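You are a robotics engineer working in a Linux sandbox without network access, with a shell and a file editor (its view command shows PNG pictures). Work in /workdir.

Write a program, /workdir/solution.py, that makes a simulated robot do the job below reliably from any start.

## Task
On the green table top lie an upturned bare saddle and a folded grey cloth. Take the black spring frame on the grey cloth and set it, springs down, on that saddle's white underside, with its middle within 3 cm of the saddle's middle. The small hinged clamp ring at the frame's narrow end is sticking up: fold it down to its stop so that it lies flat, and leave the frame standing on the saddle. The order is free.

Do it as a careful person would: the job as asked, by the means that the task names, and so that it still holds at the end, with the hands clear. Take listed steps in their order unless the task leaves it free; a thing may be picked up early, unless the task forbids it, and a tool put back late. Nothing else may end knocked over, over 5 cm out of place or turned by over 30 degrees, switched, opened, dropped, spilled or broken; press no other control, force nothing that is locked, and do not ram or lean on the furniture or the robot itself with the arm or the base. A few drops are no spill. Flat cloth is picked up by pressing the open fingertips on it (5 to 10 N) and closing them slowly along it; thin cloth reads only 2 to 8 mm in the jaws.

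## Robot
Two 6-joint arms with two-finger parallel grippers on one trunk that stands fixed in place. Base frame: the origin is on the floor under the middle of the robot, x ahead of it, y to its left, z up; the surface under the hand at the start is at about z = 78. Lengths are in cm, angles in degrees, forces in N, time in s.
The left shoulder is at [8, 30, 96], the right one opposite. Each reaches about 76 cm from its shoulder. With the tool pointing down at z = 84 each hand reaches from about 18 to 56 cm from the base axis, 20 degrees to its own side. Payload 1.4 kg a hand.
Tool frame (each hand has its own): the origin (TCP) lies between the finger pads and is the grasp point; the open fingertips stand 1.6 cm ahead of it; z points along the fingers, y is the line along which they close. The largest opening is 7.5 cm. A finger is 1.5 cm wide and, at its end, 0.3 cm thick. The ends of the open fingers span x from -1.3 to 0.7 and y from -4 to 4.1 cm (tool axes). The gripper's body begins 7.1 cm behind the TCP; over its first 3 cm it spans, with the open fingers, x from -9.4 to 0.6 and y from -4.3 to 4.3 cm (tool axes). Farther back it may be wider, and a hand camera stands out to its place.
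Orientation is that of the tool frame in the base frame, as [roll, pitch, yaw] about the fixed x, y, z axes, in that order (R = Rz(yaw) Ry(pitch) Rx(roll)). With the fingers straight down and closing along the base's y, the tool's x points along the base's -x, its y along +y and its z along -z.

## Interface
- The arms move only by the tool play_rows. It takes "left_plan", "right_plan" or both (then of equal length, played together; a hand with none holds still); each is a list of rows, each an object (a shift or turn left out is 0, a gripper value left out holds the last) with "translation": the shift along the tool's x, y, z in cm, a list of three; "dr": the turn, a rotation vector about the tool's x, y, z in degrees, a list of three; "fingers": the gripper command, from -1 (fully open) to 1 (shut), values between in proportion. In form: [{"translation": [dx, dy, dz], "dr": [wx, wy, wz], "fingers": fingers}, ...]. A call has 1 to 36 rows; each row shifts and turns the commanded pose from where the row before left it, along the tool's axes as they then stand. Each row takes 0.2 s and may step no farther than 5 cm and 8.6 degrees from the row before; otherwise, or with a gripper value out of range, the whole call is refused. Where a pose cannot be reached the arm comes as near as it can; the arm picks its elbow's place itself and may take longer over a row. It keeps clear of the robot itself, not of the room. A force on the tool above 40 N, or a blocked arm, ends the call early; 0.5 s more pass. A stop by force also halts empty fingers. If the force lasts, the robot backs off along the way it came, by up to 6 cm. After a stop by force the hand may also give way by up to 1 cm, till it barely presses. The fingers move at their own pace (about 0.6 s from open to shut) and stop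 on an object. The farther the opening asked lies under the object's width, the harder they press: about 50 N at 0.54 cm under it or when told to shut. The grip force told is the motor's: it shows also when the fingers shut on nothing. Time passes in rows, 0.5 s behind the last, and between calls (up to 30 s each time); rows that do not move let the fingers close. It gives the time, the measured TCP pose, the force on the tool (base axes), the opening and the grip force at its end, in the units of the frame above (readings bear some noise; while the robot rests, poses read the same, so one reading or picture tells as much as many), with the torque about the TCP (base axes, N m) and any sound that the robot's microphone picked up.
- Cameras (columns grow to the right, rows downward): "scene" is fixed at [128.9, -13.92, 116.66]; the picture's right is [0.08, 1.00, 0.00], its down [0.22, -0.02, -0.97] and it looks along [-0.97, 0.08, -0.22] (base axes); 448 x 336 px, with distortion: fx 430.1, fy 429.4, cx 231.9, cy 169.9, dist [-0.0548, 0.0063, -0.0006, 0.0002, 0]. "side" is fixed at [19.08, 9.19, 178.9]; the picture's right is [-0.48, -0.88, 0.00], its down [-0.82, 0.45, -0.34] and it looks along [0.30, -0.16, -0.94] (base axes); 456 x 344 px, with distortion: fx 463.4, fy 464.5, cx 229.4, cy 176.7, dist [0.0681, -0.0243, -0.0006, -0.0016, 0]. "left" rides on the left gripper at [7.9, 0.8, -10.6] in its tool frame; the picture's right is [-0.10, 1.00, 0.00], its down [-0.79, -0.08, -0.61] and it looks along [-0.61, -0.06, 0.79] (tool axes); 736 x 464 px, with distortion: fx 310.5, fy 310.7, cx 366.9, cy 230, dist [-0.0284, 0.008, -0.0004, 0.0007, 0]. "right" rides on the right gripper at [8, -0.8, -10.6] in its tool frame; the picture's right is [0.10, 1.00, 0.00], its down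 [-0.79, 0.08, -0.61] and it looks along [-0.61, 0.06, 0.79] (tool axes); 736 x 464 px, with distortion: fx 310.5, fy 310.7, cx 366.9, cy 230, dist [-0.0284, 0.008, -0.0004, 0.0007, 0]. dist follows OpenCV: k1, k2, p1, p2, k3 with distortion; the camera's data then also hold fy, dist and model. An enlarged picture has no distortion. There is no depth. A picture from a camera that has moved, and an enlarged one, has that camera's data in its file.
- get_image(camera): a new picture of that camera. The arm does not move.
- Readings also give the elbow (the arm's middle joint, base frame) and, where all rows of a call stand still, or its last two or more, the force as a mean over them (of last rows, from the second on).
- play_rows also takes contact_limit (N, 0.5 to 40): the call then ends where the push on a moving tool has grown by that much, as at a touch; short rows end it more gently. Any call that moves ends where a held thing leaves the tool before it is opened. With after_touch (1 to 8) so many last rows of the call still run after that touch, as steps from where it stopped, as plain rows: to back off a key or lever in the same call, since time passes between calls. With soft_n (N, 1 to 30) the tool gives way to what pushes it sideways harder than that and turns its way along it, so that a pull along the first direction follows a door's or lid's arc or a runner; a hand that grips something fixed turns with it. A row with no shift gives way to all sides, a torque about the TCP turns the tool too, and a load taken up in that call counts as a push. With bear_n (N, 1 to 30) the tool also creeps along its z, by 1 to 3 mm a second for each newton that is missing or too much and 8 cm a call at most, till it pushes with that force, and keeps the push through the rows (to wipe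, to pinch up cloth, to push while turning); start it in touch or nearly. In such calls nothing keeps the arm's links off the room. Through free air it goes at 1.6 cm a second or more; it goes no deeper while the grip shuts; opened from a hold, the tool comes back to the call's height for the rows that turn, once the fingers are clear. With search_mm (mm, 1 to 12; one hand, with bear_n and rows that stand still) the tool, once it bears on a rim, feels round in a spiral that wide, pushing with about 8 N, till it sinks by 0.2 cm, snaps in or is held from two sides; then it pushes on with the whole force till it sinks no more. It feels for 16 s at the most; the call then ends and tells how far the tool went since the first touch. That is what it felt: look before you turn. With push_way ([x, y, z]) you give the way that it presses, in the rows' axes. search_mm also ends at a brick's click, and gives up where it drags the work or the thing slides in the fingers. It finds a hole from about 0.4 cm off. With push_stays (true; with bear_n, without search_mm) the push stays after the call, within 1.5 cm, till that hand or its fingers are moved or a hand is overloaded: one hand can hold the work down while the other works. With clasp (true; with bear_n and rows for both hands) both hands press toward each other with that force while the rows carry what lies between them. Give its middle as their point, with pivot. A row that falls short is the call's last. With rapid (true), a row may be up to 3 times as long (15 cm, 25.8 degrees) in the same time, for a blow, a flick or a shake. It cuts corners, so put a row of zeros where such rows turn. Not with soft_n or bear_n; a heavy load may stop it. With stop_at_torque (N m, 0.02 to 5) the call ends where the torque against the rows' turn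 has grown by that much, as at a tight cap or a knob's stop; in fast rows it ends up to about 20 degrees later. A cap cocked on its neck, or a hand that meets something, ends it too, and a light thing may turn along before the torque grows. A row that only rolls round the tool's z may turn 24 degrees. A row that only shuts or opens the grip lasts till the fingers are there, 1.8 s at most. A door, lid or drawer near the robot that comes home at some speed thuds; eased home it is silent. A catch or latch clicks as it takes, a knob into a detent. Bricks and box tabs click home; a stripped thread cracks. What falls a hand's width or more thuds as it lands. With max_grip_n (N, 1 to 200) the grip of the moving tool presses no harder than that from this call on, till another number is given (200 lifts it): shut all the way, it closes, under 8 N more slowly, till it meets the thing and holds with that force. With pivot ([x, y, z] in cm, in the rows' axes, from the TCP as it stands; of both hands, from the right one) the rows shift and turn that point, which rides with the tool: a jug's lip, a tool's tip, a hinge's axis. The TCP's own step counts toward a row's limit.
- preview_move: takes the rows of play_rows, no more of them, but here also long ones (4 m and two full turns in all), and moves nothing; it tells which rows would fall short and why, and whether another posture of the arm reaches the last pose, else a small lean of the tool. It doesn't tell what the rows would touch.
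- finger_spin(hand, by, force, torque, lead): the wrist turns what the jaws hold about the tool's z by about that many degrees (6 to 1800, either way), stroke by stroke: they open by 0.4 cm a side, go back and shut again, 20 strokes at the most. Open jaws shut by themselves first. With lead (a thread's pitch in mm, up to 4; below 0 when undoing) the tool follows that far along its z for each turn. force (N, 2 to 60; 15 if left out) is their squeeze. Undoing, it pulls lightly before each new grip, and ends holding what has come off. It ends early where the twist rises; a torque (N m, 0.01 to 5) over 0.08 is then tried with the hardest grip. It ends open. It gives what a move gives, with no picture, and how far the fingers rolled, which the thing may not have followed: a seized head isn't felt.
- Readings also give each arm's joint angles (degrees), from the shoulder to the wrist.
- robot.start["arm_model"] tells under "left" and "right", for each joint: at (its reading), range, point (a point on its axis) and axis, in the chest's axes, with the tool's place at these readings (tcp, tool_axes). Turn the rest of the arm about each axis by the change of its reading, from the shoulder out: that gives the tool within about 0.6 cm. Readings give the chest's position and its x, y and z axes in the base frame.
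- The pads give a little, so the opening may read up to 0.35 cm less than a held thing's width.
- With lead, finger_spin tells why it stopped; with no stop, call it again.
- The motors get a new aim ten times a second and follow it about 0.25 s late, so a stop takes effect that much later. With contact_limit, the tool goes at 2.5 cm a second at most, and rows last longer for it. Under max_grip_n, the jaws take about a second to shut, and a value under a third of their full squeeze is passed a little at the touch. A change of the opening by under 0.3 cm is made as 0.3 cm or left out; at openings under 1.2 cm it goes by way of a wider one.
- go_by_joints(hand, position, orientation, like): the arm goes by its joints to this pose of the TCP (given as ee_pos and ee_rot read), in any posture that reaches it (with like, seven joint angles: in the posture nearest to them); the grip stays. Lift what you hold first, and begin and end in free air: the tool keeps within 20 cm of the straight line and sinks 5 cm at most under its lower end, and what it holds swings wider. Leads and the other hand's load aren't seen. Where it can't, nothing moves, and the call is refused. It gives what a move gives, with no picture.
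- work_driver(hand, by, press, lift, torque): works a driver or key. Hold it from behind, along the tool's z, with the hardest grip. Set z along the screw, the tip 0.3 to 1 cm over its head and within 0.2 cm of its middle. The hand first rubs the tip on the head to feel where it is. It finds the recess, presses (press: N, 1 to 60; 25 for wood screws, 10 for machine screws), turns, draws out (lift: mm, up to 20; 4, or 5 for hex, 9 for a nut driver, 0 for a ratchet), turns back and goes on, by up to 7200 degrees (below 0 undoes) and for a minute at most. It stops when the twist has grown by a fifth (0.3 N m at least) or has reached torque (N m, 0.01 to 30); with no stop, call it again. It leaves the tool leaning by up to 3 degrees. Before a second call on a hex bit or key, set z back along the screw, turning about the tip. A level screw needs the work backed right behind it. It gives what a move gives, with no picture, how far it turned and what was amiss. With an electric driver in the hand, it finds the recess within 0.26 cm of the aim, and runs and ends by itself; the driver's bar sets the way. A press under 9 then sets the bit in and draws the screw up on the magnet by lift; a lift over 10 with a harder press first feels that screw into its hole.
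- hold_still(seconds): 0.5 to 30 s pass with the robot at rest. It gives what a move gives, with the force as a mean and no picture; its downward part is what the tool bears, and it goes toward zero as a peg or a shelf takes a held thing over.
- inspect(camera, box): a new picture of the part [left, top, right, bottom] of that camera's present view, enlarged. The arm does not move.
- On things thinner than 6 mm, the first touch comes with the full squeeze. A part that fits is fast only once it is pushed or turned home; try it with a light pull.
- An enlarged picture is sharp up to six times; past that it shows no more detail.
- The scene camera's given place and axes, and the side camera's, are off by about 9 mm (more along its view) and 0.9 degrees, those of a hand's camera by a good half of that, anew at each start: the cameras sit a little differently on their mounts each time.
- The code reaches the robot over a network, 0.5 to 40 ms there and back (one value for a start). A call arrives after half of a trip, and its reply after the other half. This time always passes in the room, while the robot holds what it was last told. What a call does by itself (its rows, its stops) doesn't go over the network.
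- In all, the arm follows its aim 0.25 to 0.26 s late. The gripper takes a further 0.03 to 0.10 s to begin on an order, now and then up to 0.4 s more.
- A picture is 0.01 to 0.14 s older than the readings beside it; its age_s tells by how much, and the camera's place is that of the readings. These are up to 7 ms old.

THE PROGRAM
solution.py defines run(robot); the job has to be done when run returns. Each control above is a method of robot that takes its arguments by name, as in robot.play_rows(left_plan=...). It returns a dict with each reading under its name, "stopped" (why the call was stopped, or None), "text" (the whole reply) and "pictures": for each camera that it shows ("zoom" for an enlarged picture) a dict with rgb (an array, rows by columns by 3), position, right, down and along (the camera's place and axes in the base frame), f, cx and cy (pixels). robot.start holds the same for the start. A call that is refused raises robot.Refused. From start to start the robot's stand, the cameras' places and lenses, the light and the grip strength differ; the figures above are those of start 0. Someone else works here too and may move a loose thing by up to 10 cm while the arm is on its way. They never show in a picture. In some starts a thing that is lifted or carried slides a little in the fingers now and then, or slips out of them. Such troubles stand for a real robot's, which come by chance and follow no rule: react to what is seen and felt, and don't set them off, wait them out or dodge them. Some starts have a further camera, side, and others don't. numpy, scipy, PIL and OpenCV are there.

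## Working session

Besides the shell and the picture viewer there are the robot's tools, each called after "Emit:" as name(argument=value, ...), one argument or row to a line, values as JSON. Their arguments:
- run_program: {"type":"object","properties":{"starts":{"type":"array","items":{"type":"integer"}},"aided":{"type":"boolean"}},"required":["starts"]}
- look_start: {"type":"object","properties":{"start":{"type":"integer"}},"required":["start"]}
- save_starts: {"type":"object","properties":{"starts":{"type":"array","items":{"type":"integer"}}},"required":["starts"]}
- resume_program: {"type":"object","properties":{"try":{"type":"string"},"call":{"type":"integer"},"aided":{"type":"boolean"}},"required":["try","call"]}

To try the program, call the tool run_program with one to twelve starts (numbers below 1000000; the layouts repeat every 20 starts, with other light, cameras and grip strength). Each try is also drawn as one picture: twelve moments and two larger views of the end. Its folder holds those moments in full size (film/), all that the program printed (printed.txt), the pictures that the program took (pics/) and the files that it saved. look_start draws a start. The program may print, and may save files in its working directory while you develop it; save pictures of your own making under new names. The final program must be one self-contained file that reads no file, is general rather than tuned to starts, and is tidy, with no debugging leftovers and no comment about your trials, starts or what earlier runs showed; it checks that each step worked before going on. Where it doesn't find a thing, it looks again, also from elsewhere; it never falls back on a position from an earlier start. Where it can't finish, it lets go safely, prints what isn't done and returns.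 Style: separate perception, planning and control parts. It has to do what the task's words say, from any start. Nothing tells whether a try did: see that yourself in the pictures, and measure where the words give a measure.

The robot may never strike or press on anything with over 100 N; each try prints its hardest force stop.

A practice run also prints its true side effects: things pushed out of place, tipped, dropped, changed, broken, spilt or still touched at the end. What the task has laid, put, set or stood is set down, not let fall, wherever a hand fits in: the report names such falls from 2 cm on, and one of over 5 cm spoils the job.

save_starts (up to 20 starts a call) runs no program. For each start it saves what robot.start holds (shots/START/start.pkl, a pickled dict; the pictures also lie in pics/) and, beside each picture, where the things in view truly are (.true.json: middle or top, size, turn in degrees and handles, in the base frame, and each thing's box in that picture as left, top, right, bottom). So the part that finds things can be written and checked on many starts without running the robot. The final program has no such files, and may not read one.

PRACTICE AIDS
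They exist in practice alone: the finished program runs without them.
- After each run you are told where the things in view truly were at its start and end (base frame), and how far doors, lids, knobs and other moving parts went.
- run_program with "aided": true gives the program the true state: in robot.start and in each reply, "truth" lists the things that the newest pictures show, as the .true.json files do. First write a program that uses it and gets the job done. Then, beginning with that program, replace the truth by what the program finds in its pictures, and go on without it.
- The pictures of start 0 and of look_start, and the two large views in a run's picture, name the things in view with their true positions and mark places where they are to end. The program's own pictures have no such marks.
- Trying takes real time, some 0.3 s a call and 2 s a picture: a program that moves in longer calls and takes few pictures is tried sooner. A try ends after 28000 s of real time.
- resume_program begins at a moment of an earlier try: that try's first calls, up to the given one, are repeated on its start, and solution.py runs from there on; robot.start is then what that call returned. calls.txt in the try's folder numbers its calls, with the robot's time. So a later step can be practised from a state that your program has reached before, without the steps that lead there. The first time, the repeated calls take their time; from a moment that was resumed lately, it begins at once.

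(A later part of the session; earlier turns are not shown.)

Emit:
run_program(
  starts=[212,213,214,215,216,217,218,219,220,221,222,223],
)

```text
start 212: the program ran to its end; ended at 113 s after 76 calls; force stops 0; side effects: none; picture: runs/029_start212/film.png
truly, at the start (base frame, cm): spring frame middle [51.9, 13.0, 84.3], turned -90.0 degrees; bicycle saddle middle [50.9, -17.6, 82.4], turned -111.0 degrees; seat post clamp middle [53.6, 13.0, 89.3], turned to 80.0 degrees (shut 0.0, open 100.0); flange nut middle [46.0, -31.6, 78.3], turned -50.0 degrees; flange nut middle [52.0, -33.7, 78.3], turned -67.0 degrees; flange nut middle [52.2, -35.0, 78.3], turned -44.0 degrees; flange nut middle [53.9, -32.0, 78.3], turned -90.0 degrees; folded cleaning cloth middle [52.0, 13.0, 79.0], turned -90.0 degrees; torn bag of nuts middle [67.2, -38.7, 79.4]; water bottle middle [62.9, -65.0, 81.0], turned -53.0 degrees
truly, at the end (base frame, cm): spring frame middle [50.2, -17.7, 90.1], turned -136.0 degrees; bicycle saddle middle [50.9, -17.6, 82.4], turned -111.0 degrees; seat post clamp middle [52.5, -20.0, 93.2], turned to -0.0 degrees (shut 0.0, open 100.0); flange nut middle [46.0, -31.6, 78.3], turned -50.0 degrees; flange nut middle [50.1, -36.6, 78.3], turned -21.0 degrees; flange nut middle [52.2, -35.0, 78.3], turned -44.0 degrees; flange nut middle [52.0, -33.7, 78.3], turned -67.0 degrees; flange nut middle [53.9, -32.0, 78.3], turned -90.0 degrees; folded cleaning cloth middle [51.9, 13.1, 79.0], turned -91.0 degrees; torn bag of nuts middle [67.2, -38.7, 79.4]; bottle cap middle [54.3, -71.6, 81.0], turned -53.0 degrees; water bottle middle [62.9, -65.0, 81.0], turned -53.0 degrees
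truly, parts that move: seat post clamp turns from 0 (shut) to 100 (open) degrees: 80 at the start, -0 to 80 on the way, -0 at the end; seat post clamp turns from 0 (shut) to 100 (open) degrees: 29.6 at the start, -0 to 29.6 on the way, -0 at the end; seat post clamp turns from 0 (shut) to 100 (open) degrees: -0 at the start, -0 to -0 on the way, -0 at the end; seat post clamp turns from 0 (shut) to 100 (open) degrees: -0 at the start, -0 to -0 on the way, -0 at the end; seat post clamp turns from 0 (shut) to 100 (open) degrees: -0 at the start, -0 to -0 on the way, -0 at the end
Looking again: stopped in row 8 (left hand): the held thing left the tool; the commanded pose is now the measured one

start 213: the program ran to its end; ended at 92 s after 63 calls; force stops 0; side effects: none; picture: runs/029_start213/film.png
truly, at the start (base frame, cm): spring frame middle [56.9, 18.0, 84.3], turned -90.0 degrees; bicycle saddle middle [55.9, -12.6, 82.4], turned -111.0 degrees; seat post clamp middle [58.6, 18.0, 89.3], turned to 80.0 degrees (shut 0.0, open 100.0); flange nut middle [51.0, -26.6, 78.3], turned -50.0 degrees; flange nut middle [55.1, -31.6, 78.3], turned -21.0 degrees; flange nut middle [57.0, -28.7, 78.3], turned -67.0 degrees; flange nut middle [57.2, -30.0, 78.3], turned -44.0 degrees; flange nut middle [58.9, -27.0, 78.3], turned -90.0 degrees; folded cleaning cloth middle [57.0, 18.0, 79.0], turned -90.0 degrees; torn bag of nuts middle [72.2, -33.7, 79.4]; water bottle middle [67.9, -60.0, 81.0], turned -53.0 degrees; bottle cap middle [59.3, -66.6, 81.0], turned -53.0 degrees
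truly, at the end (base frame, cm): spring frame middle [55.3, -12.8, 90.1], turned -138.0 degrees; bicycle saddle middle [55.9, -12.6, 82.4], turned -111.0 degrees; seat post clamp middle [57.5, -15.2, 93.2], turned to -0.0 degrees (shut 0.0, open 100.0); flange nut middle [51.0, -26.6, 78.3], turned -50.0 degrees; flange nut middle [55.1, -31.6, 78.3], turned -21.0 degrees; flange nut middle [57.2, -30.0, 78.3], turned -44.0 degrees; flange nut middle [57.0, -28.7, 78.3], turned -67.0 degrees; flange nut middle [58.9, -27.0, 78.3], turned -90.0 degrees; folded cleaning cloth middle [57.0, 18.0, 79.0], turned -90.0 degrees; bottle cap middle [59.3, -66.6, 81.0], turned -53.0 degrees; torn bag of nuts middle [72.2, -33.7, 79.4]; water bottle middle [67.9, -60.0, 81.0], turned -53.0 degrees
truly, parts that move: seat post clamp turns from 0 (shut) to 100 (open) degrees: 80 at the start, -0 to 80 on the way, -0 at the end; seat post clamp turns from 0 (shut) to 100 (open) degrees: 32 at the start, 4.6 to 32 on the way, 4.6 at the end; seat post clamp turns from 0 (shut) to 100 (open) degrees: -0 at the start, -0 to -0 on the way, -0 at the end; seat post clamp turns from 0 (shut) to 100 (open) degrees: -0 at the start, -0 to -0 on the way, -0 at the end; seat post clamp turns from 0 (shut) to 100 (open) degrees: 3.1 at the start, -0 to 3.1 on the way, -0 at the end; seat post clamp turns from 0 (shut) to 100 (open) degrees: -0 at the start, -0 to -0 on the way, -0 at the end

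start 214: the program ran to its end; ended at 120 s after 84 calls; force stops 0; side effects: none; picture: runs/029_start214/film.png
truly, at the start (base frame, cm): spring frame middle [56.9, 13.0, 84.3], turned -90.0 degrees; bicycle saddle middle [55.9, -17.6, 82.4], turned -111.0 degrees; seat post clamp middle [58.6, 13.0, 89.3], turned to 80.0 degrees (shut 0.0, open 100.0); flange nut middle [51.0, -31.6, 78.3], turned -50.0 degrees; flange nut middle [55.1, -36.6, 78.3], turned -21.0 degrees; flange nut middle [57.0, -33.7, 78.3], turned -67.0 degrees; flange nut middle [57.2, -35.0, 78.3], turned -44.0 degrees; flange nut middle [58.9, -32.0, 78.3], turned -90.0 degrees; folded cleaning cloth middle [57.0, 13.0, 79.0], turned -90.0 degrees; torn bag of nuts middle [72.2, -38.7, 79.4]
truly, at the end (base frame, cm): spring frame middle [55.0, -17.5, 90.1], turned -136.0 degrees; bicycle saddle middle [55.9, -17.6, 82.4], turned -111.0 degrees; seat post clamp middle [57.2, -19.8, 93.2], turned to -0.0 degrees (shut 0.0, open 100.0); flange nut middle [51.0, -31.6, 78.3], turned -50.0 degrees; flange nut middle [55.1, -36.6, 78.3], turned -21.0 degrees; flange nut middle [57.0, -33.7, 78.3], turned -67.0 degrees; flange nut middle [57.2, -35.0, 78.3], turned -44.0 degrees; flange nut middle [58.9, -32.0, 78.3], turned -90.0 degrees; folded cleaning cloth middle [57.0, 12.9, 79.0], turned -90.0 degrees; torn bag of nuts middle [72.2, -38.7, 79.4]
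truly, parts that move: seat post clamp turns from 0 (shut) to 100 (open) degrees: 80 at the start, -0 to 80 on the way, -0 at the end; seat post clamp turns from 0 (shut) to 100 (open) degrees: 28 at the start, -0 to 28 on the way, -0 at the end; seat post clamp turns from 0 (shut) to 100 (open) degrees: -0 at the start, -0 to -0 on the way, -0 at the end; seat post clamp turns from 0 (shut) to 100 (open) degrees: -0 at the start, -0 to -0 on the way, -0 at the end; seat post clamp turns from 0 (shut) to 100 (open) degrees: -0 at the start, -0 to -0 on the way, -0 at the end
Looking again: stopped in row 8 (left hand): the held thing left the tool; the commanded pose is now the measured one

start 215: the program ran to its end; ended at 89 s after 63 calls; force stops 0; side effects: none; picture: runs/029_start215/film.png
truly, at the start (base frame, cm): spring frame middle [56.9, 18.0, 84.3], turned -90.0 degrees; bicycle saddle middle [55.9, -12.6, 82.4], turned -111.0 degrees; seat post clamp middle [58.6, 18.0, 89.3], turned to 80.0 degrees (shut 0.0, open 100.0); flange nut middle [51.0, -26.6, 78.3], turned -50.0 degrees; flange nut middle [55.1, -31.6, 78.3], turned -21.0 degrees; flange nut middle [57.0, -28.7, 78.3], turned -67.0 degrees; flange nut middle [57.2, -30.0, 78.3], turned -44.0 degrees; flange nut middle [58.9, -27.0, 78.3], turned -90.0 degrees; folded cleaning cloth middle [57.0, 18.0, 79.0], turned -90.0 degrees; torn bag of nuts middle [72.2, -33.7, 79.4]; water bottle middle [67.9, -60.0, 81.0], turned -53.0 degrees; bottle cap middle [59.3, -66.6, 81.0], turned -53.0 degrees
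truly, at the end (base frame, cm): spring frame middle [55.6, -12.9, 90.1], turned -135.0 degrees; bicycle saddle middle [55.9, -12.6, 82.4], turned -111.0 degrees; seat post clamp middle [58.0, -15.1, 93.2], turned to -0.0 degrees (shut 0.0, open 100.0); flange nut middle [51.0, -26.6, 78.3], turned -50.0 degrees; flange nut middle [55.1, -31.6, 78.3], turned -21.0 degrees; flange nut middle [57.2, -30.0, 78.3], turned -44.0 degrees; flange nut middle [57.0, -28.7, 78.3], turned -67.0 degrees; flange nut middle [58.9, -27.0, 78.3], turned -90.0 degrees; folded cleaning cloth middle [57.1, 18.0, 79.0], turned -90.0 degrees; bottle cap middle [59.3, -66.6, 81.0], turned -53.0 degrees; torn bag of nuts middle [72.2, -33.7, 79.4]; water bottle middle [67.9, -60.0, 81.0], turned -53.0 degrees
truly, parts that move: seat post clamp turns from 0 (shut) to 100 (open) degrees: 80 at the start, -0 to 80 on the way, -0 at the end; seat post clamp turns from 0 (shut) to 100 (open) degrees: 30.9 at the start, -0 to 30.9 on the way, -0 at the end; seat post clamp turns from 0 (shut) to 100 (open) degrees: -0 at the start, -0 to -0 on the way, -0 at the end; seat post clamp turns from 0 (shut) to 100 (open) degrees: -0 at the start, -0 to -0 on the way, -0 at the end; seat post clamp turns from 0 (shut) to 100 (open) degrees: -0 at the start, -0 to -0 on the way, -0 at the end

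start 216: the program ran to its end; ended at 92 s after 61 calls; force stops 0; side effects: none; picture: runs/029_start216/film.png
truly, at the start (base frame, cm): spring frame middle [56.9, 13.0, 84.3], turned -90.0 degrees; bicycle saddle middle [55.9, -17.6, 82.4], turned -111.0 degrees; seat post clamp middle [58.6, 13.0, 89.3], turned to 80.0 degrees (shut 0.0, open 100.0); flange nut middle [51.0, -31.6, 78.3], turned -50.0 degrees; flange nut middle [55.1, -36.6, 78.3], turned -21.0 degrees; flange nut middle [57.0, -33.7, 78.3], turned -67.0 degrees; flange nut middle [57.2, -35.0, 78.3], turned -44.0 degrees; flange nut middle [58.9, -32.0, 78.3], turned -90.0 degrees; folded cleaning cloth middle [57.0, 13.0, 79.0], turned -90.0 degrees; torn bag of nuts middle [72.2, -38.7, 79.4]
truly, at the end (base frame, cm): spring frame middle [55.3, -17.9, 90.1], turned -134.0 degrees; bicycle saddle middle [55.9, -17.6, 82.4], turned -111.0 degrees; seat post clamp middle [57.7, -20.2, 93.2], turned to -0.0 degrees (shut 0.0, open 100.0); flange nut middle [51.0, -31.6, 78.3], turned -50.0 degrees; flange nut middle [55.1, -36.6, 78.3], turned -21.0 degrees; flange nut middle [57.0, -33.7, 78.3], turned -67.0 degrees; flange nut middle [57.2, -35.0, 78.3], turned -44.0 degrees; flange nut middle [58.9, -32.0, 78.3], turned -90.0 degrees; folded cleaning cloth middle [57.0, 13.0, 79.0], turned -90.0 degrees; torn bag of nuts middle [72.2, -38.7, 79.4]
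truly, parts that move: seat post clamp turns from 0 (shut) to 100 (open) degrees: 80 at the start, -0 to 80 on the way, -0 at the end; seat post clamp turns from 0 (shut) to 100 (open) degrees: 30.2 at the start, 18.2 to 30.2 on the way, 18.2 at the end; seat post clamp turns from 0 (shut) to 100 (open) degrees: -0 at the start, -0 to -0 on the way, -0 at the end; seat post clamp turns from 0 (shut) to 100 (open) degrees: -0 at the start, -0 to -0 on the way, -0 at the end; seat post clamp turns from 0 (shut) to 100 (open) degrees: -0 at the start, -0 to -0 on the way, -0 at the end; seat post clamp turns from 0 (shut) to 100 (open) degrees: -0 at the start, -0 to -0 on the way, -0 at the end

start 217: the program ran to its end; ended at 105 s after 77 calls; force stops 0; side effects: none; picture: runs/029_start217/film.png
truly, at the start (base frame, cm): spring frame middle [56.9, 13.0, 84.3], turned -90.0 degrees; bicycle saddle middle [55.9, -17.6, 82.4], turned -111.0 degrees; seat post clamp middle [58.6, 13.0, 89.3], turned to 80.0 degrees (shut 0.0, open 100.0); flange nut middle [51.0, -31.6, 78.3], turned -50.0 degrees; flange nut middle [55.1, -36.6, 78.3], turned -21.0 degrees; flange nut middle [57.0, -33.7, 78.3], turned -67.0 degrees; flange nut middle [57.2, -35.0, 78.3], turned -44.0 degrees; flange nut middle [58.9, -32.0, 78.3], turned -90.0 degrees; folded cleaning cloth middle [57.0, 13.0, 79.0], turned -90.0 degrees; torn bag of nuts middle [72.2, -38.7, 79.4]
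truly, at the end (base frame, cm): spring frame middle [55.5, -17.7, 90.1], turned -135.0 degrees; bicycle saddle middle [55.9, -17.6, 82.4], turned -111.0 degrees; seat post clamp middle [57.8, -20.0, 93.2], turned to -0.0 degrees (shut 0.0, open 100.0); flange nut middle [51.0, -31.6, 78.3], turned -50.0 degrees; flange nut middle [55.1, -36.6, 78.3], turned -21.0 degrees; flange nut middle [57.0, -33.7, 78.3], turned -67.0 degrees; flange nut middle [57.2, -35.0, 78.3], turned -44.0 degrees; flange nut middle [58.9, -32.0, 78.3], turned -90.0 degrees; folded cleaning cloth middle [57.1, 12.9, 79.0], turned -89.0 degrees; torn bag of nuts middle [72.2, -38.7, 79.4]
truly, parts that move: seat post clamp turns from 0 (shut) to 100 (open) degrees: 80 at the start, -0 to 80 on the way, -0 at the end; seat post clamp turns from 0 (shut) to 100 (open) degrees: 28.4 at the start, 3.3 to 28.4 on the way, 3.3 at the end; seat post clamp turns from 0 (shut) to 100 (open) degrees: -0 at the start, -0 to -0 on the way, -0 at the end; seat post clamp turns from 0 (shut) to 100 (open) degrees: -0 at the start, -0 to -0 on the way, -0 at the end; seat post clamp turns from 0 (shut) to 100 (open) degrees: 2.4 at the start, -0 to 2.4 on the way, -0 at the end; seat post clamp turns from 0 (shut) to 100 (open) degrees: -0 at the start, -0 to -0 on the way, -0 at the end

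start 218: the program ran to its end; ended at 83 s after 56 calls; force stops 0; side effects: none; picture: runs/029_start218/film.png
truly, at the start (base frame, cm): spring frame middle [56.9, 13.0, 84.3], turned -90.0 degrees; bicycle saddle middle [55.9, -17.6, 82.4], turned -111.0 degrees; seat post clamp middle [58.6, 13.0, 89.3], turned to 80.0 degrees (shut 0.0, open 100.0); flange nut middle [51.0, -31.6, 78.3], turned -50.0 degrees; flange nut middle [55.1, -36.6, 78.3], turned -21.0 degrees; flange nut middle [57.0, -33.7, 78.3], turned -67.0 degrees; flange nut middle [57.2, -35.0, 78.3], turned -44.0 degrees; flange nut middle [58.9, -32.0, 78.3], turned -90.0 degrees; folded cleaning cloth middle [57.0, 13.0, 79.0], turned -90.0 degrees; torn bag of nuts middle [72.2, -38.7, 79.4]
truly, at the end (base frame, cm): spring frame middle [55.0, -18.3, 90.1], turned -138.0 degrees; bicycle saddle middle [55.9, -17.6, 82.4], turned -111.0 degrees; seat post clamp middle [57.2, -20.7, 93.2], turned to -0.0 degrees (shut 0.0, open 100.0); flange nut middle [51.0, -31.6, 78.3], turned -50.0 degrees; flange nut middle [55.1, -36.6, 78.3], turned -21.0 degrees; flange nut middle [57.0, -33.7, 78.3], turned -67.0 degrees; flange nut middle [57.2, -35.0, 78.3], turned -44.0 degrees; flange nut middle [58.9, -32.0, 78.3], turned -90.0 degrees; folded cleaning cloth middle [57.0, 13.0, 79.0], turned -90.0 degrees; torn bag of nuts middle [72.2, -38.7, 79.4]
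truly, parts that move: seat post clamp turns from 0 (shut) to 100 (open) degrees: 80 at the start, -0 to 80 on the way, -0 at the end; seat post clamp turns from 0 (shut) to 100 (open) degrees: 26.9 at the start, -0 to 26.9 on the way, -0 at the end; seat post clamp turns from 0 (shut) to 100 (open) degrees: -0 at the start, -0 to -0 on the way, -0 at the end; seat post clamp turns from 0 (shut) to 100 (open) degrees: -0 at the start, -0 to -0 on the way, -0 at the end; seat post clamp turns from 0 (shut) to 100 (open) degrees: -0 at the start, -0 to -0 on the way, -0 at the end

start 219: the program ran to its end; ended at 108 s after 79 calls; force stops 0; side effects: none; picture: runs/029_start219/film.png
truly, at the start (base frame, cm): spring frame middle [56.9, 13.0, 84.3], turned -90.0 degrees; bicycle saddle middle [55.9, -17.6, 82.4], turned -111.0 degrees; seat post clamp middle [58.6, 13.0, 89.3], turned to 80.0 degrees (shut 0.0, open 100.0); flange nut middle [51.0, -31.6, 78.3], turned -50.0 degrees; flange nut middle [55.1, -36.6, 78.3], turned -21.0 degrees; flange nut middle [57.0, -33.7, 78.3], turned -67.0 degrees; flange nut middle [57.2, -35.0, 78.3], turned -44.0 degrees; flange nut middle [58.9, -32.0, 78.3], turned -90.0 degrees; folded cleaning cloth middle [57.0, 13.0, 79.0], turned -90.0 degrees; torn bag of nuts middle [72.2, -38.7, 79.4]
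truly, at the end (base frame, cm): spring frame middle [54.5, -16.7, 90.1], turned -135.0 degrees; bicycle saddle middle [55.9, -17.6, 82.4], turned -111.0 degrees; seat post clamp middle [56.8, -19.0, 93.2], turned to -0.0 degrees (shut 0.0, open 100.0); flange nut middle [51.0, -31.6, 78.3], turned -50.0 degrees; flange nut middle [55.1, -36.6, 78.3], turned -21.0 degrees; flange nut middle [57.0, -33.7, 78.3], turned -67.0 degrees; flange nut middle [57.2, -35.0, 78.3], turned -44.0 degrees; flange nut middle [58.9, -32.0, 78.3], turned -90.0 degrees; folded cleaning cloth middle [57.0, 13.0, 79.0], turned -90.0 degrees; torn bag of nuts middle [72.2, -38.7, 79.4]
truly, parts that move: seat post clamp turns from 0 (shut) to 100 (open) degrees: 80 at the start, -0 to 80 on the way, -0 at the end; seat post clamp turns from 0 (shut) to 100 (open) degrees: 28.5 at the start, 8.8 to 28.5 on the way, 8.8 at the end; seat post clamp turns from 0 (shut) to 100 (open) degrees: -0 at the start, -0 to -0 on the way, -0 at the end; seat post clamp turns from 0 (shut) to 100 (open) degrees: -0 at the start, -0 to -0 on the way, -0 at the end; seat post clamp turns from 0 (shut) to 100 (open) degrees: 8.6 at the start, -0 to 8.6 on the way, -0 at the end; seat post clamp turns from 0 (shut) to 100 (open) degrees: -0 at the start, -0 to -0 on the way, -0 at the end

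start 220: the program ran to its end; ended at 93 s after 62 calls; force stops 0; side effects: none; picture: runs/029_start220/film.png
truly, at the start (base frame, cm): spring frame middle [51.9, 13.0, 84.3], turned -90.0 degrees; bicycle saddle middle [50.9, -17.6, 82.4], turned -111.0 degrees; seat post clamp middle [53.6, 13.0, 89.3], turned to 80.0 degrees (shut 0.0, open 100.0); flange nut middle [46.0, -31.6, 78.3], turned -50.0 degrees; flange nut middle [52.0, -33.7, 78.3], turned -67.0 degrees; flange nut middle [52.2, -35.0, 78.3], turned -44.0 degrees; flange nut middle [53.9, -32.0, 78.3], turned -90.0 degrees; folded cleaning cloth middle [52.0, 13.0, 79.0], turned -90.0 degrees; torn bag of nuts middle [67.2, -38.7, 79.4]; water bottle middle [62.9, -65.0, 81.0], turned -53.0 degrees; bottle cap middle [54.3, -71.6, 81.0], turned -53.0 degrees
truly, at the end (base frame, cm): spring frame middle [50.1, -17.9, 90.1], turned -140.0 degrees; bicycle saddle middle [50.9, -17.6, 82.4], turned -111.0 degrees; seat post clamp middle [52.2, -20.4, 93.2], turned to -0.0 degrees (shut 0.0, open 100.0); flange nut middle [46.0, -31.6, 78.3], turned -50.0 degrees; flange nut middle [50.1, -36.6, 78.3], turned -21.0 degrees; flange nut middle [52.2, -35.0, 78.3], turned -44.0 degrees; flange nut middle [52.0, -33.7, 78.3], turned -67.0 degrees; flange nut middle [53.9, -32.0, 78.3], turned -90.0 degrees; folded cleaning cloth middle [52.0, 13.0, 79.0], turned -90.0 degrees; torn bag of nuts middle [67.2, -38.7, 79.4]; bottle cap middle [54.3, -71.6, 81.0], turned -53.0 degrees; water bottle middle [62.9, -65.0, 81.0], turned -53.0 degrees
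truly, parts that move: seat post clamp turns from 0 (shut) to 100 (open) degrees: 80 at the start, -0 to 80 on the way, -0 at the end; seat post clamp turns from 0 (shut) to 100 (open) degrees: 23 at the start, -0 to 23 on the way, -0 at the end; seat post clamp turns from 0 (shut) to 100 (open) degrees: -0 at the start, -0 to -0 on the way, -0 at the end; seat post clamp turns from 0 (shut) to 100 (open) degrees: -0 at the start, -0 to -0 on the way, -0 at the end; seat post clamp turns from 0 (shut) to 100 (open) degrees: -0 at the start, -0 to -0 on the way, -0 at the end

start 221: the program ran to its end; ended at 95 s after 70 calls; force stops 0; side effects: none; picture: runs/029_start221/film.png
truly, at the start (base frame, cm): spring frame middle [56.9, 18.0, 84.3], turned -90.0 degrees; bicycle saddle middle [55.9, -12.6, 82.4], turned -111.0 degrees; seat post clamp middle [58.6, 18.0, 89.3], turned to 80.0 degrees (shut 0.0, open 100.0); flange nut middle [51.0, -26.6, 78.3], turned -50.0 degrees; flange nut middle [55.1, -31.6, 78.3], turned -21.0 degrees; flange nut middle [57.0, -28.7, 78.3], turned -67.0 degrees; flange nut middle [57.2, -30.0, 78.3], turned -44.0 degrees; flange nut middle [58.9, -27.0, 78.3], turned -90.0 degrees; folded cleaning cloth middle [57.0, 18.0, 79.0], turned -90.0 degrees; torn bag of nuts middle [72.2, -33.7, 79.4]; water bottle middle [67.9, -60.0, 81.0], turned -53.0 degrees; bottle cap middle [59.3, -66.6, 81.0], turned -53.0 degrees
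truly, at the end (base frame, cm): spring frame middle [55.4, -13.1, 90.1], turned -137.0 degrees; bicycle saddle middle [55.9, -12.6, 82.4], turned -111.0 degrees; seat post clamp middle [57.6, -15.5, 93.2], turned to -0.0 degrees (shut 0.0, open 100.0); flange nut middle [51.0, -26.6, 78.3], turned -50.0 degrees; flange nut middle [55.1, -31.6, 78.3], turned -21.0 degrees; flange nut middle [57.2, -30.0, 78.3], turned -44.0 degrees; flange nut middle [57.0, -28.7, 78.3], turned -67.0 degrees; flange nut middle [58.9, -27.0, 78.3], turned -90.0 degrees; folded cleaning cloth middle [57.0, 18.0, 79.0], turned -90.0 degrees; bottle cap middle [59.3, -66.6, 81.0], turned -53.0 degrees; torn bag of nuts middle [72.2, -33.7, 79.4]; water bottle middle [67.9, -60.0, 81.0], turned -53.0 degrees
truly, parts that move: seat post clamp turns from 0 (shut) to 100 (open) degrees: 80 at the start, -0 to 80 on the way, -0 at the end; seat post clamp turns from 0 (shut) to 100 (open) degrees: 26.7 at the start, -0 to 26.7 on the way, -0 at the end; seat post clamp turns from 0 (shut) to 100 (open) degrees: -0 at the start, -0 to -0 on the way, -0 at the end; seat post clamp turns from 0 (shut) to 100 (open) degrees: -0 at the start, -0 to -0 on the way, -0 at the end; seat post clamp turns from 0 (shut) to 100 (open) degrees: -0 at the start, -0 to -0 on the way, -0 at the end

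start 222: the program ran to its end; ended at 100 s after 72 calls; force stops 0; side effects: none; picture: runs/029_start222/film.png
truly, at the start (base frame, cm): spring frame middle [56.9, 13.0, 84.3], turned -90.0 degrees; bicycle saddle middle [55.9, -17.6, 82.4], turned -111.0 degrees; seat post clamp middle [58.6, 13.0, 89.3], turned to 80.0 degrees (shut 0.0, open 100.0); flange nut middle [51.0, -31.6, 78.3], turned -50.0 degrees; flange nut middle [55.1, -36.6, 78.3], turned -21.0 degrees; flange nut middle [57.0, -33.7, 78.3], turned -67.0 degrees; flange nut middle [57.2, -35.0, 78.3], turned -44.0 degrees; flange nut middle [58.9, -32.0, 78.3], turned -90.0 degrees; folded cleaning cloth middle [57.0, 13.0, 79.0], turned -90.0 degrees; torn bag of nuts middle [72.2, -38.7, 79.4]
truly, at the end (base frame, cm): spring frame middle [55.5, -17.8, 90.1], turned -135.0 degrees; bicycle saddle middle [55.9, -17.6, 82.4], turned -111.0 degrees; seat post clamp middle [57.8, -20.1, 93.2], turned to -0.0 degrees (shut 0.0, open 100.0); flange nut middle [51.0, -31.6, 78.3], turned -50.0 degrees; flange nut middle [55.1, -36.6, 78.3], turned -21.0 degrees; flange nut middle [57.0, -33.7, 78.3], turned -67.0 degrees; flange nut middle [57.2, -35.0, 78.3], turned -44.0 degrees; flange nut middle [58.9, -32.0, 78.3], turned -90.0 degrees; folded cleaning cloth middle [57.0, 13.0, 79.0], turned -90.0 degrees; torn bag of nuts middle [72.2, -38.7, 79.4]
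truly, parts that move: seat post clamp turns from 0 (shut) to 100 (open) degrees: 80 at the start, -0 to 80 on the way, -0 at the end; seat post clamp turns from 0 (shut) to 100 (open) degrees: 16 at the start, 7.7 to 16 on the way, 7.7 at the end; seat post clamp turns from 0 (shut) to 100 (open) degrees: -0 at the start, -0 to -0 on the way, -0 at the end; seat post clamp turns from 0 (shut) to 100 (open) degrees: 7.5 at the start, -0 to 7.5 on the way, -0 at the end; seat post clamp turns from 0 (shut) to 100 (open) degrees: -0 at the start, -0 to -0 on the way, -0 at the end

start 223: the program ran to its end; ended at 86 s after 59 calls; force stops 0; side effects: none; picture: runs/029_start223/film.png
truly, at the start (base frame, cm): spring frame middle [51.9, 13.0, 84.3], turned -90.0 degrees; bicycle saddle middle [50.9, -17.6, 82.4], turned -111.0 degrees; seat post clamp middle [53.6, 13.0, 89.3], turned to 80.0 degrees (shut 0.0, open 100.0); flange nut middle [46.0, -31.6, 78.3], turned -50.0 degrees; flange nut middle [50.1, -36.6, 78.3], turned -21.0 degrees; flange nut middle [52.0, -33.7, 78.3], turned -67.0 degrees; flange nut middle [52.2, -35.0, 78.3], turned -44.0 degrees; flange nut middle [53.9, -32.0, 78.3], turned -90.0 degrees; folded cleaning cloth middle [52.0, 13.0, 79.0], turned -90.0 degrees; torn bag of nuts middle [67.2, -38.7, 79.4]; water bottle middle [62.9, -65.0, 81.0], turned -53.0 degrees
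truly, at the end (base frame, cm): spring frame middle [50.8, -18.0, 90.1], turned -135.0 degrees; bicycle saddle middle [50.9, -17.6, 82.4], turned -111.0 degrees; seat post clamp middle [53.0, -20.3, 93.2], turned to -0.0 degrees (shut 0.0, open 100.0); flange nut middle [46.0, -31.6, 78.3], turned -50.0 degrees; flange nut middle [50.1, -36.6, 78.3], turned -21.0 degrees; flange nut middle [52.0, -33.7, 78.3], turned -67.0 degrees; flange nut middle [52.2, -35.0, 78.3], turned -44.0 degrees; flange nut middle [53.9, -32.0, 78.3], turned -90.0 degrees; folded cleaning cloth middle [52.0, 13.0, 79.0], turned -90.0 degrees; torn bag of nuts middle [67.2, -38.7, 79.4]; bottle cap middle [54.3, -71.6, 81.0], turned -53.0 degrees; water bottle middle [62.9, -65.0, 81.0], turned -53.0 degrees
truly, parts that move: seat post clamp turns from 0 (shut) to 100 (open) degrees: 80 at the start, -0 to 80 on the way, -0 at the end; seat post clamp turns from 0 (shut) to 100 (open) degrees: 28.5 at the start, -0 to 28.5 on the way, -0 at the end; seat post clamp turns from 0 (shut) to 100 (open) degrees: -0 at the start, -0 to -0 on the way, -0 at the end; seat post clamp turns from 0 (shut) to 100 (open) degrees: -0 at the start, -0 to -0 on the way, -0 at the end; seat post clamp turns from 0 (shut) to 100 (open) degrees: -0 at the start, -0 to -0 on the way, -0 at the end
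```

```bash
cd /workdir && for d in runs/029_*; do echo $d $(cat $d/printed.txt | tr '\n' '|' | cut -c1-100) grips: $(grep -c '"fingers"\|fingers' $d/calls.txt); done; sed -n 1,90p runs/029_start219/calls.txt | cut -c1-150
```

```text
runs/029_start212 Looking again: stopped in row 8 (left hand): the held thing left the tool; the commanded pose is now grips: 0
runs/029_start213 grips: 0
runs/029_start214 Looking again: stopped in row 8 (left hand): the held thing left the tool; the commanded pose is now grips: 0
runs/029_start215 grips: 0
runs/029_start216 grips: 0
runs/029_start217 grips: 0
runs/029_start218 grips: 0
runs/029_start219 grips: 0
runs/029_start220 grips: 0
runs/029_start221 grips: 0
runs/029_start222 grips: 0
runs/029_start223 grips: 0
1 0.6 s get_image
2 0.6 s get_image
3 2.0 s get_image
4 2.0 s get_image
5 7.3 s play_rows
6 8.5 s play_rows
7 9.6 s play_rows
8 11.3 s play_rows
9 11.4 s get_image
10 13.5 s play_rows
11 14.7 s play_rows
12 15.4 s play_rows
13 15.4 s get_image
14 17.2 s play_rows
15 18.0 s play_rows
16 21.5 s play_rows
17 23.1 s play_rows
18 24.0 s play_rows
19 24.7 s play_rows
20 24.8 s get_image
21 26.6 s play_rows
22 29.6 s play_rows
23 31.3 s play_rows
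24 33.2 s play_rows
25 34.0 s play_rows
26 34.7 s play_rows
27 34.7 s get_image
28 36.2 s play_rows
29 36.9 s play_rows
30 37.7 s play_rows
31 40.4 s play_rows
32 42.1 s play_rows
33 44.3 s play_rows
34 45.1 s play_rows
35 45.9 s play_rows
36 45.9 s get_image
37 48.5 s play_rows
38 50.0 s play_rows
39 51.3 s play_rows
40 51.3 s get_image
41 54.4 s play_rows
42 55.1 s play_rows
43 55.2 s get_image
44 56.9 s play_rows
45 58.6 s play_rows
46 60.1 s play_rows
47 61.0 s play_rows
48 61.7 s play_rows
49 63.2 s play_rows
50 65.5 s play_rows
51 65.5 s inspect
52 65.6 s inspect
53 69.2 s play_rows
54 70.6 s play_rows
55 72.7 s play_rows
56 72.8 s get_image
57 73.0 s inspect
58 73.0 s inspect
59 78.0 s play_rows
60 78.8 s play_rows
61 78.8 s get_image
62 79.3 s inspect
63 79.3 s inspect
64 82.6 s play_rows
65 84.6 s play_rows
66 85.7 s hold_still
67 87.7 s play_rows
68 88.4 s play_rows
69 89.3 s play_rows
70 91.3 s play_rows
71 92.1 s go_by_joints
72 95.7 s play_rows
73 98.3 s play_rows
74 98.3 s get_image
75 102.4 s play_rows
76 102.4 s get_image
77 102.4 s inspect
78 102.5 s inspect
79 107.6 s play_rows
```

View /workdir/runs/029_start219/film.png

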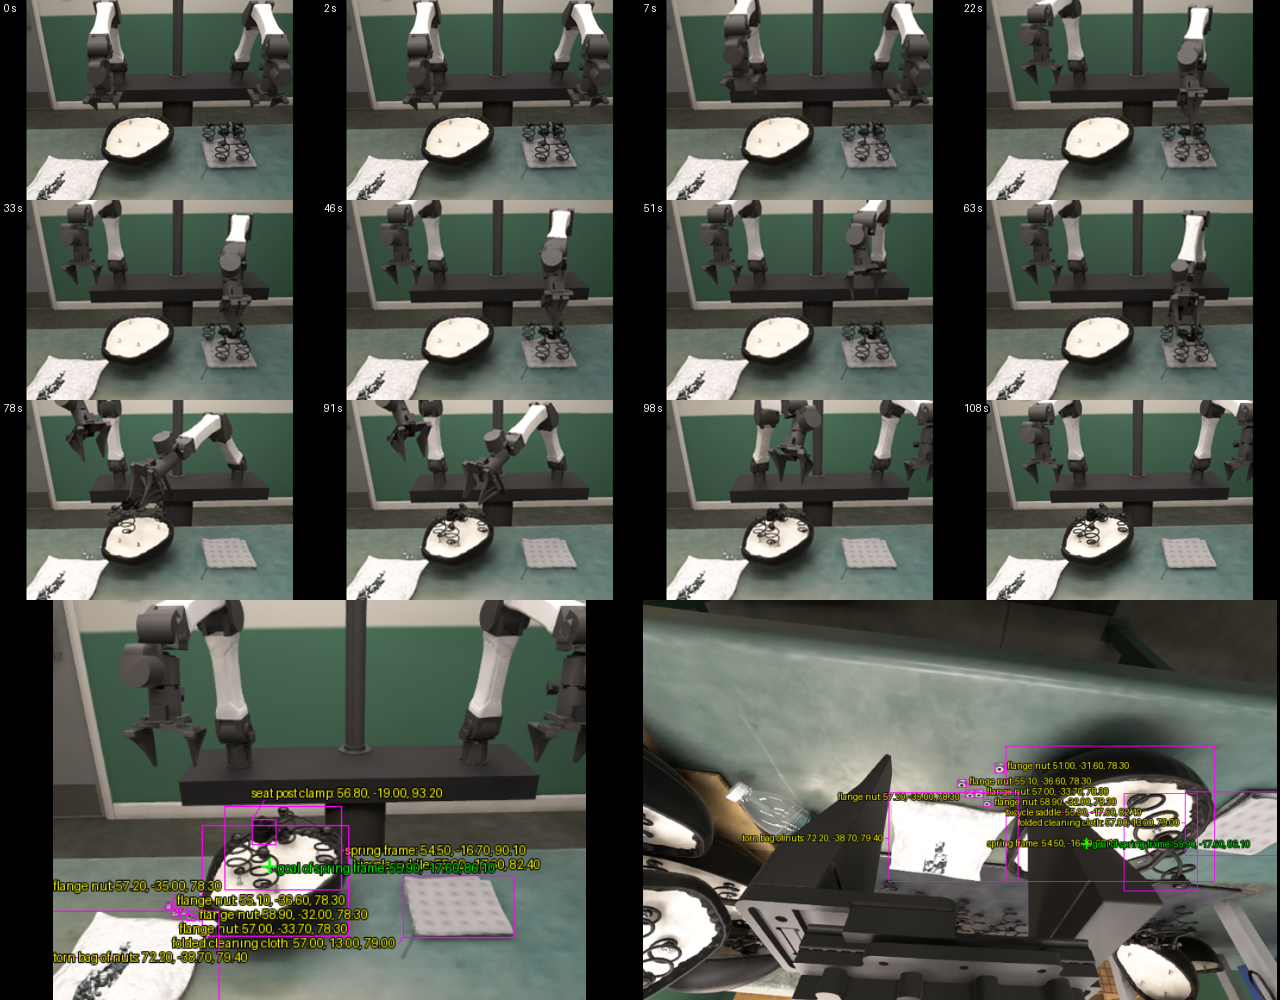

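```bash
cd /workdir && for d in runs/029_* runs/026_*; do echo $d hold: $(grep hold_still $d/calls.txt | tr '\n' ';'); done; ls runs/029_start219 runs/029_start219/film; grep -h "blocked\|stopped\|SHORT" runs/02[2-8]_*/log.txt | grep -v SETBACK | sed 's/.*w=[0-9.]* //; s/row [0-9]*/row N/' | sort | uniq -c
```

```text
runs/029_start212 hold: 34 46.8 s hold_still;
runs/029_start213 hold:
runs/029_start214 hold: 39 52.7 s hold_still;
runs/029_start215 hold:
runs/029_start216 hold:
runs/029_start217 hold:
runs/029_start218 hold:
runs/029_start219 hold: 66 85.7 s hold_still;
runs/029_start220 hold:
runs/029_start221 hold:
runs/029_start222 hold:
runs/029_start223 hold:
runs/026_start100 hold:
runs/026_start101 hold:
runs/026_start102 hold:
runs/026_start103 hold: 34 46.6 s hold_still;55 79.4 s hold_still;
runs/026_start104 hold:
runs/026_start105 hold: 40 50.5 s hold_still;62 86.1 s hold_still;
runs/026_start106 hold:
runs/026_start107 hold:
runs/026_start108 hold:
runs/026_start109 hold:
runs/026_start110 hold:
runs/026_start111 hold: 35 46.8 s hold_still;56 79.1 s hold_still;
runs/029_start219:
calls.txt
film
film.png
pics
printed.txt
solution.py

runs/029_start219/film:
00_0s.png
01_2s.png
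02_7s.png
03_22s.png
04_33s.png
05_46s.png
06_51s.png
07_63s.png
08_78s.png
09_91s.png
10_98s.png
11_108s.png
     14 stopped in row N (left hand): the held thing left the tool; the commanded pose is now the measured one  
```

```bash
cd /workdir && cat > solution.py <<'E'
def run(robot):
    print(robot.start["stopped"]); print(robot.start["text"][:900])
E
```

```text
(no output)
```

Emit:
resume_program(
  try="029_start219",
  call=65,
)

```text
start 219: the program ran to its end; ended at 85 s after 0 calls; force stops 0; side effects: saddle frame is still touched; picture: runs/030_start219/film.png
truly, at the start (base frame, cm): spring frame middle [56.9, 13.0, 84.3], turned -90.0 degrees; bicycle saddle middle [55.9, -17.6, 82.4], turned -111.0 degrees; seat post clamp middle [58.6, 13.0, 89.3], turned to 80.0 degrees (shut 0.0, open 100.0); flange nut middle [51.0, -31.6, 78.3], turned -50.0 degrees; flange nut middle [55.1, -36.6, 78.3], turned -21.0 degrees; flange nut middle [57.0, -33.7, 78.3], turned -67.0 degrees; flange nut middle [57.2, -35.0, 78.3], turned -44.0 degrees; flange nut middle [58.9, -32.0, 78.3], turned -90.0 degrees; folded cleaning cloth middle [57.0, 13.0, 79.0], turned -90.0 degrees; torn bag of nuts middle [72.2, -38.7, 79.4]
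truly, at the end (base frame, cm): spring frame middle [55.4, -17.6, 90.2], turned -136.0 degrees; bicycle saddle middle [55.9, -17.6, 82.4], turned -111.0 degrees; seat post clamp middle [57.7, -19.9, 93.2], turned to -0.0 degrees (shut 0.0, open 100.0); flange nut middle [58.9, -32.0, 78.3], turned -90.0 degrees; flange nut middle [57.0, -33.7, 78.3], turned -67.0 degrees; flange nut middle [57.2, -35.0, 78.3], turned -44.0 degrees; flange nut middle [55.1, -36.6, 78.3], turned -21.0 degrees; torn bag of nuts middle [72.2, -38.7, 79.4]; folded cleaning cloth middle [57.0, 13.0, 79.0], turned -90.0 degrees
truly, parts that move: seat post clamp turns from 0 (shut) to 100 (open) degrees: 80 at the start, -0 to 80 on the way, -0 at the end; seat post clamp turns from 0 (shut) to 100 (open) degrees: 28.5 at the start, 8.8 to 28.5 on the way, 8.8 at the end; seat post clamp turns from 0 (shut) to 100 (open) degrees: -0 at the start, -0 to -0 on the way, -0 at the end; seat post clamp turns from 0 (shut) to 100 (open) degrees: -0 at the start, -0 to -0 on the way, -0 at the end; seat post clamp turns from 0 (shut) to 100 (open) degrees: 8.6 at the start, -0 to 8.6 on the way, -0 at the end; seat post clamp turns from 0 (shut) to 100 (open) degrees: -0 at the start, -0 to -0 on the way, -0 at the end
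stopped in row 5 (left hand): the arm was blocked; the commanded pose is now the measured one
t: 84.6
left_ee_pos: [52.87, -17.62, 95.74]
left_ee_rot: [-168.6, 72.8, 143.9]
left_wrist_force: [-0.1, 0.0, -0.7]
left_torque: [-0.09, 0.09, -0.04]
left_width: 5.97
left_gripper_force: 55.8
left_joint angles: [44.4, 46.1, 0.0, 74.7, -13.9, 86.5, 2.4]
left_elbow: [21.0, 15.31, 114.31]
right_ee_pos: [39.92, -32.88, 109.01]
right_ee_rot: [-180.0, 39.1, -135.2]
right_wrist_force: [-0.1, -0.1, -0.3]
right_torque: [-0.04, -0.03, 0.02]
right_width: 7.49
right_gripper_force: 0.0
right_joint angles: [-15.2, 3.7, 0.0, 78.7, 75.6, 56.9, -53.4]
right_elbow: [9.61, -31.01, 122.28]
left joints allow a turn about the tool's z of: [120.0, -110.0]
chest position: [-0.01, 0.01, 96.01]
chest axes: [[1.0, 0.0, 0.0], [0.0, 1.0, 0.0], [0.0, 0.0, 1.0]]
stops so far: 1
stopped in row 5 (left hand): the arm was blocked; the commanded pose is now the measured one
```

```bash
cd /workdir && cp dev/final_029.py solution.py && cmp solution.py runs/029_start219/solution.py && echo restored
```

```text
restored
```

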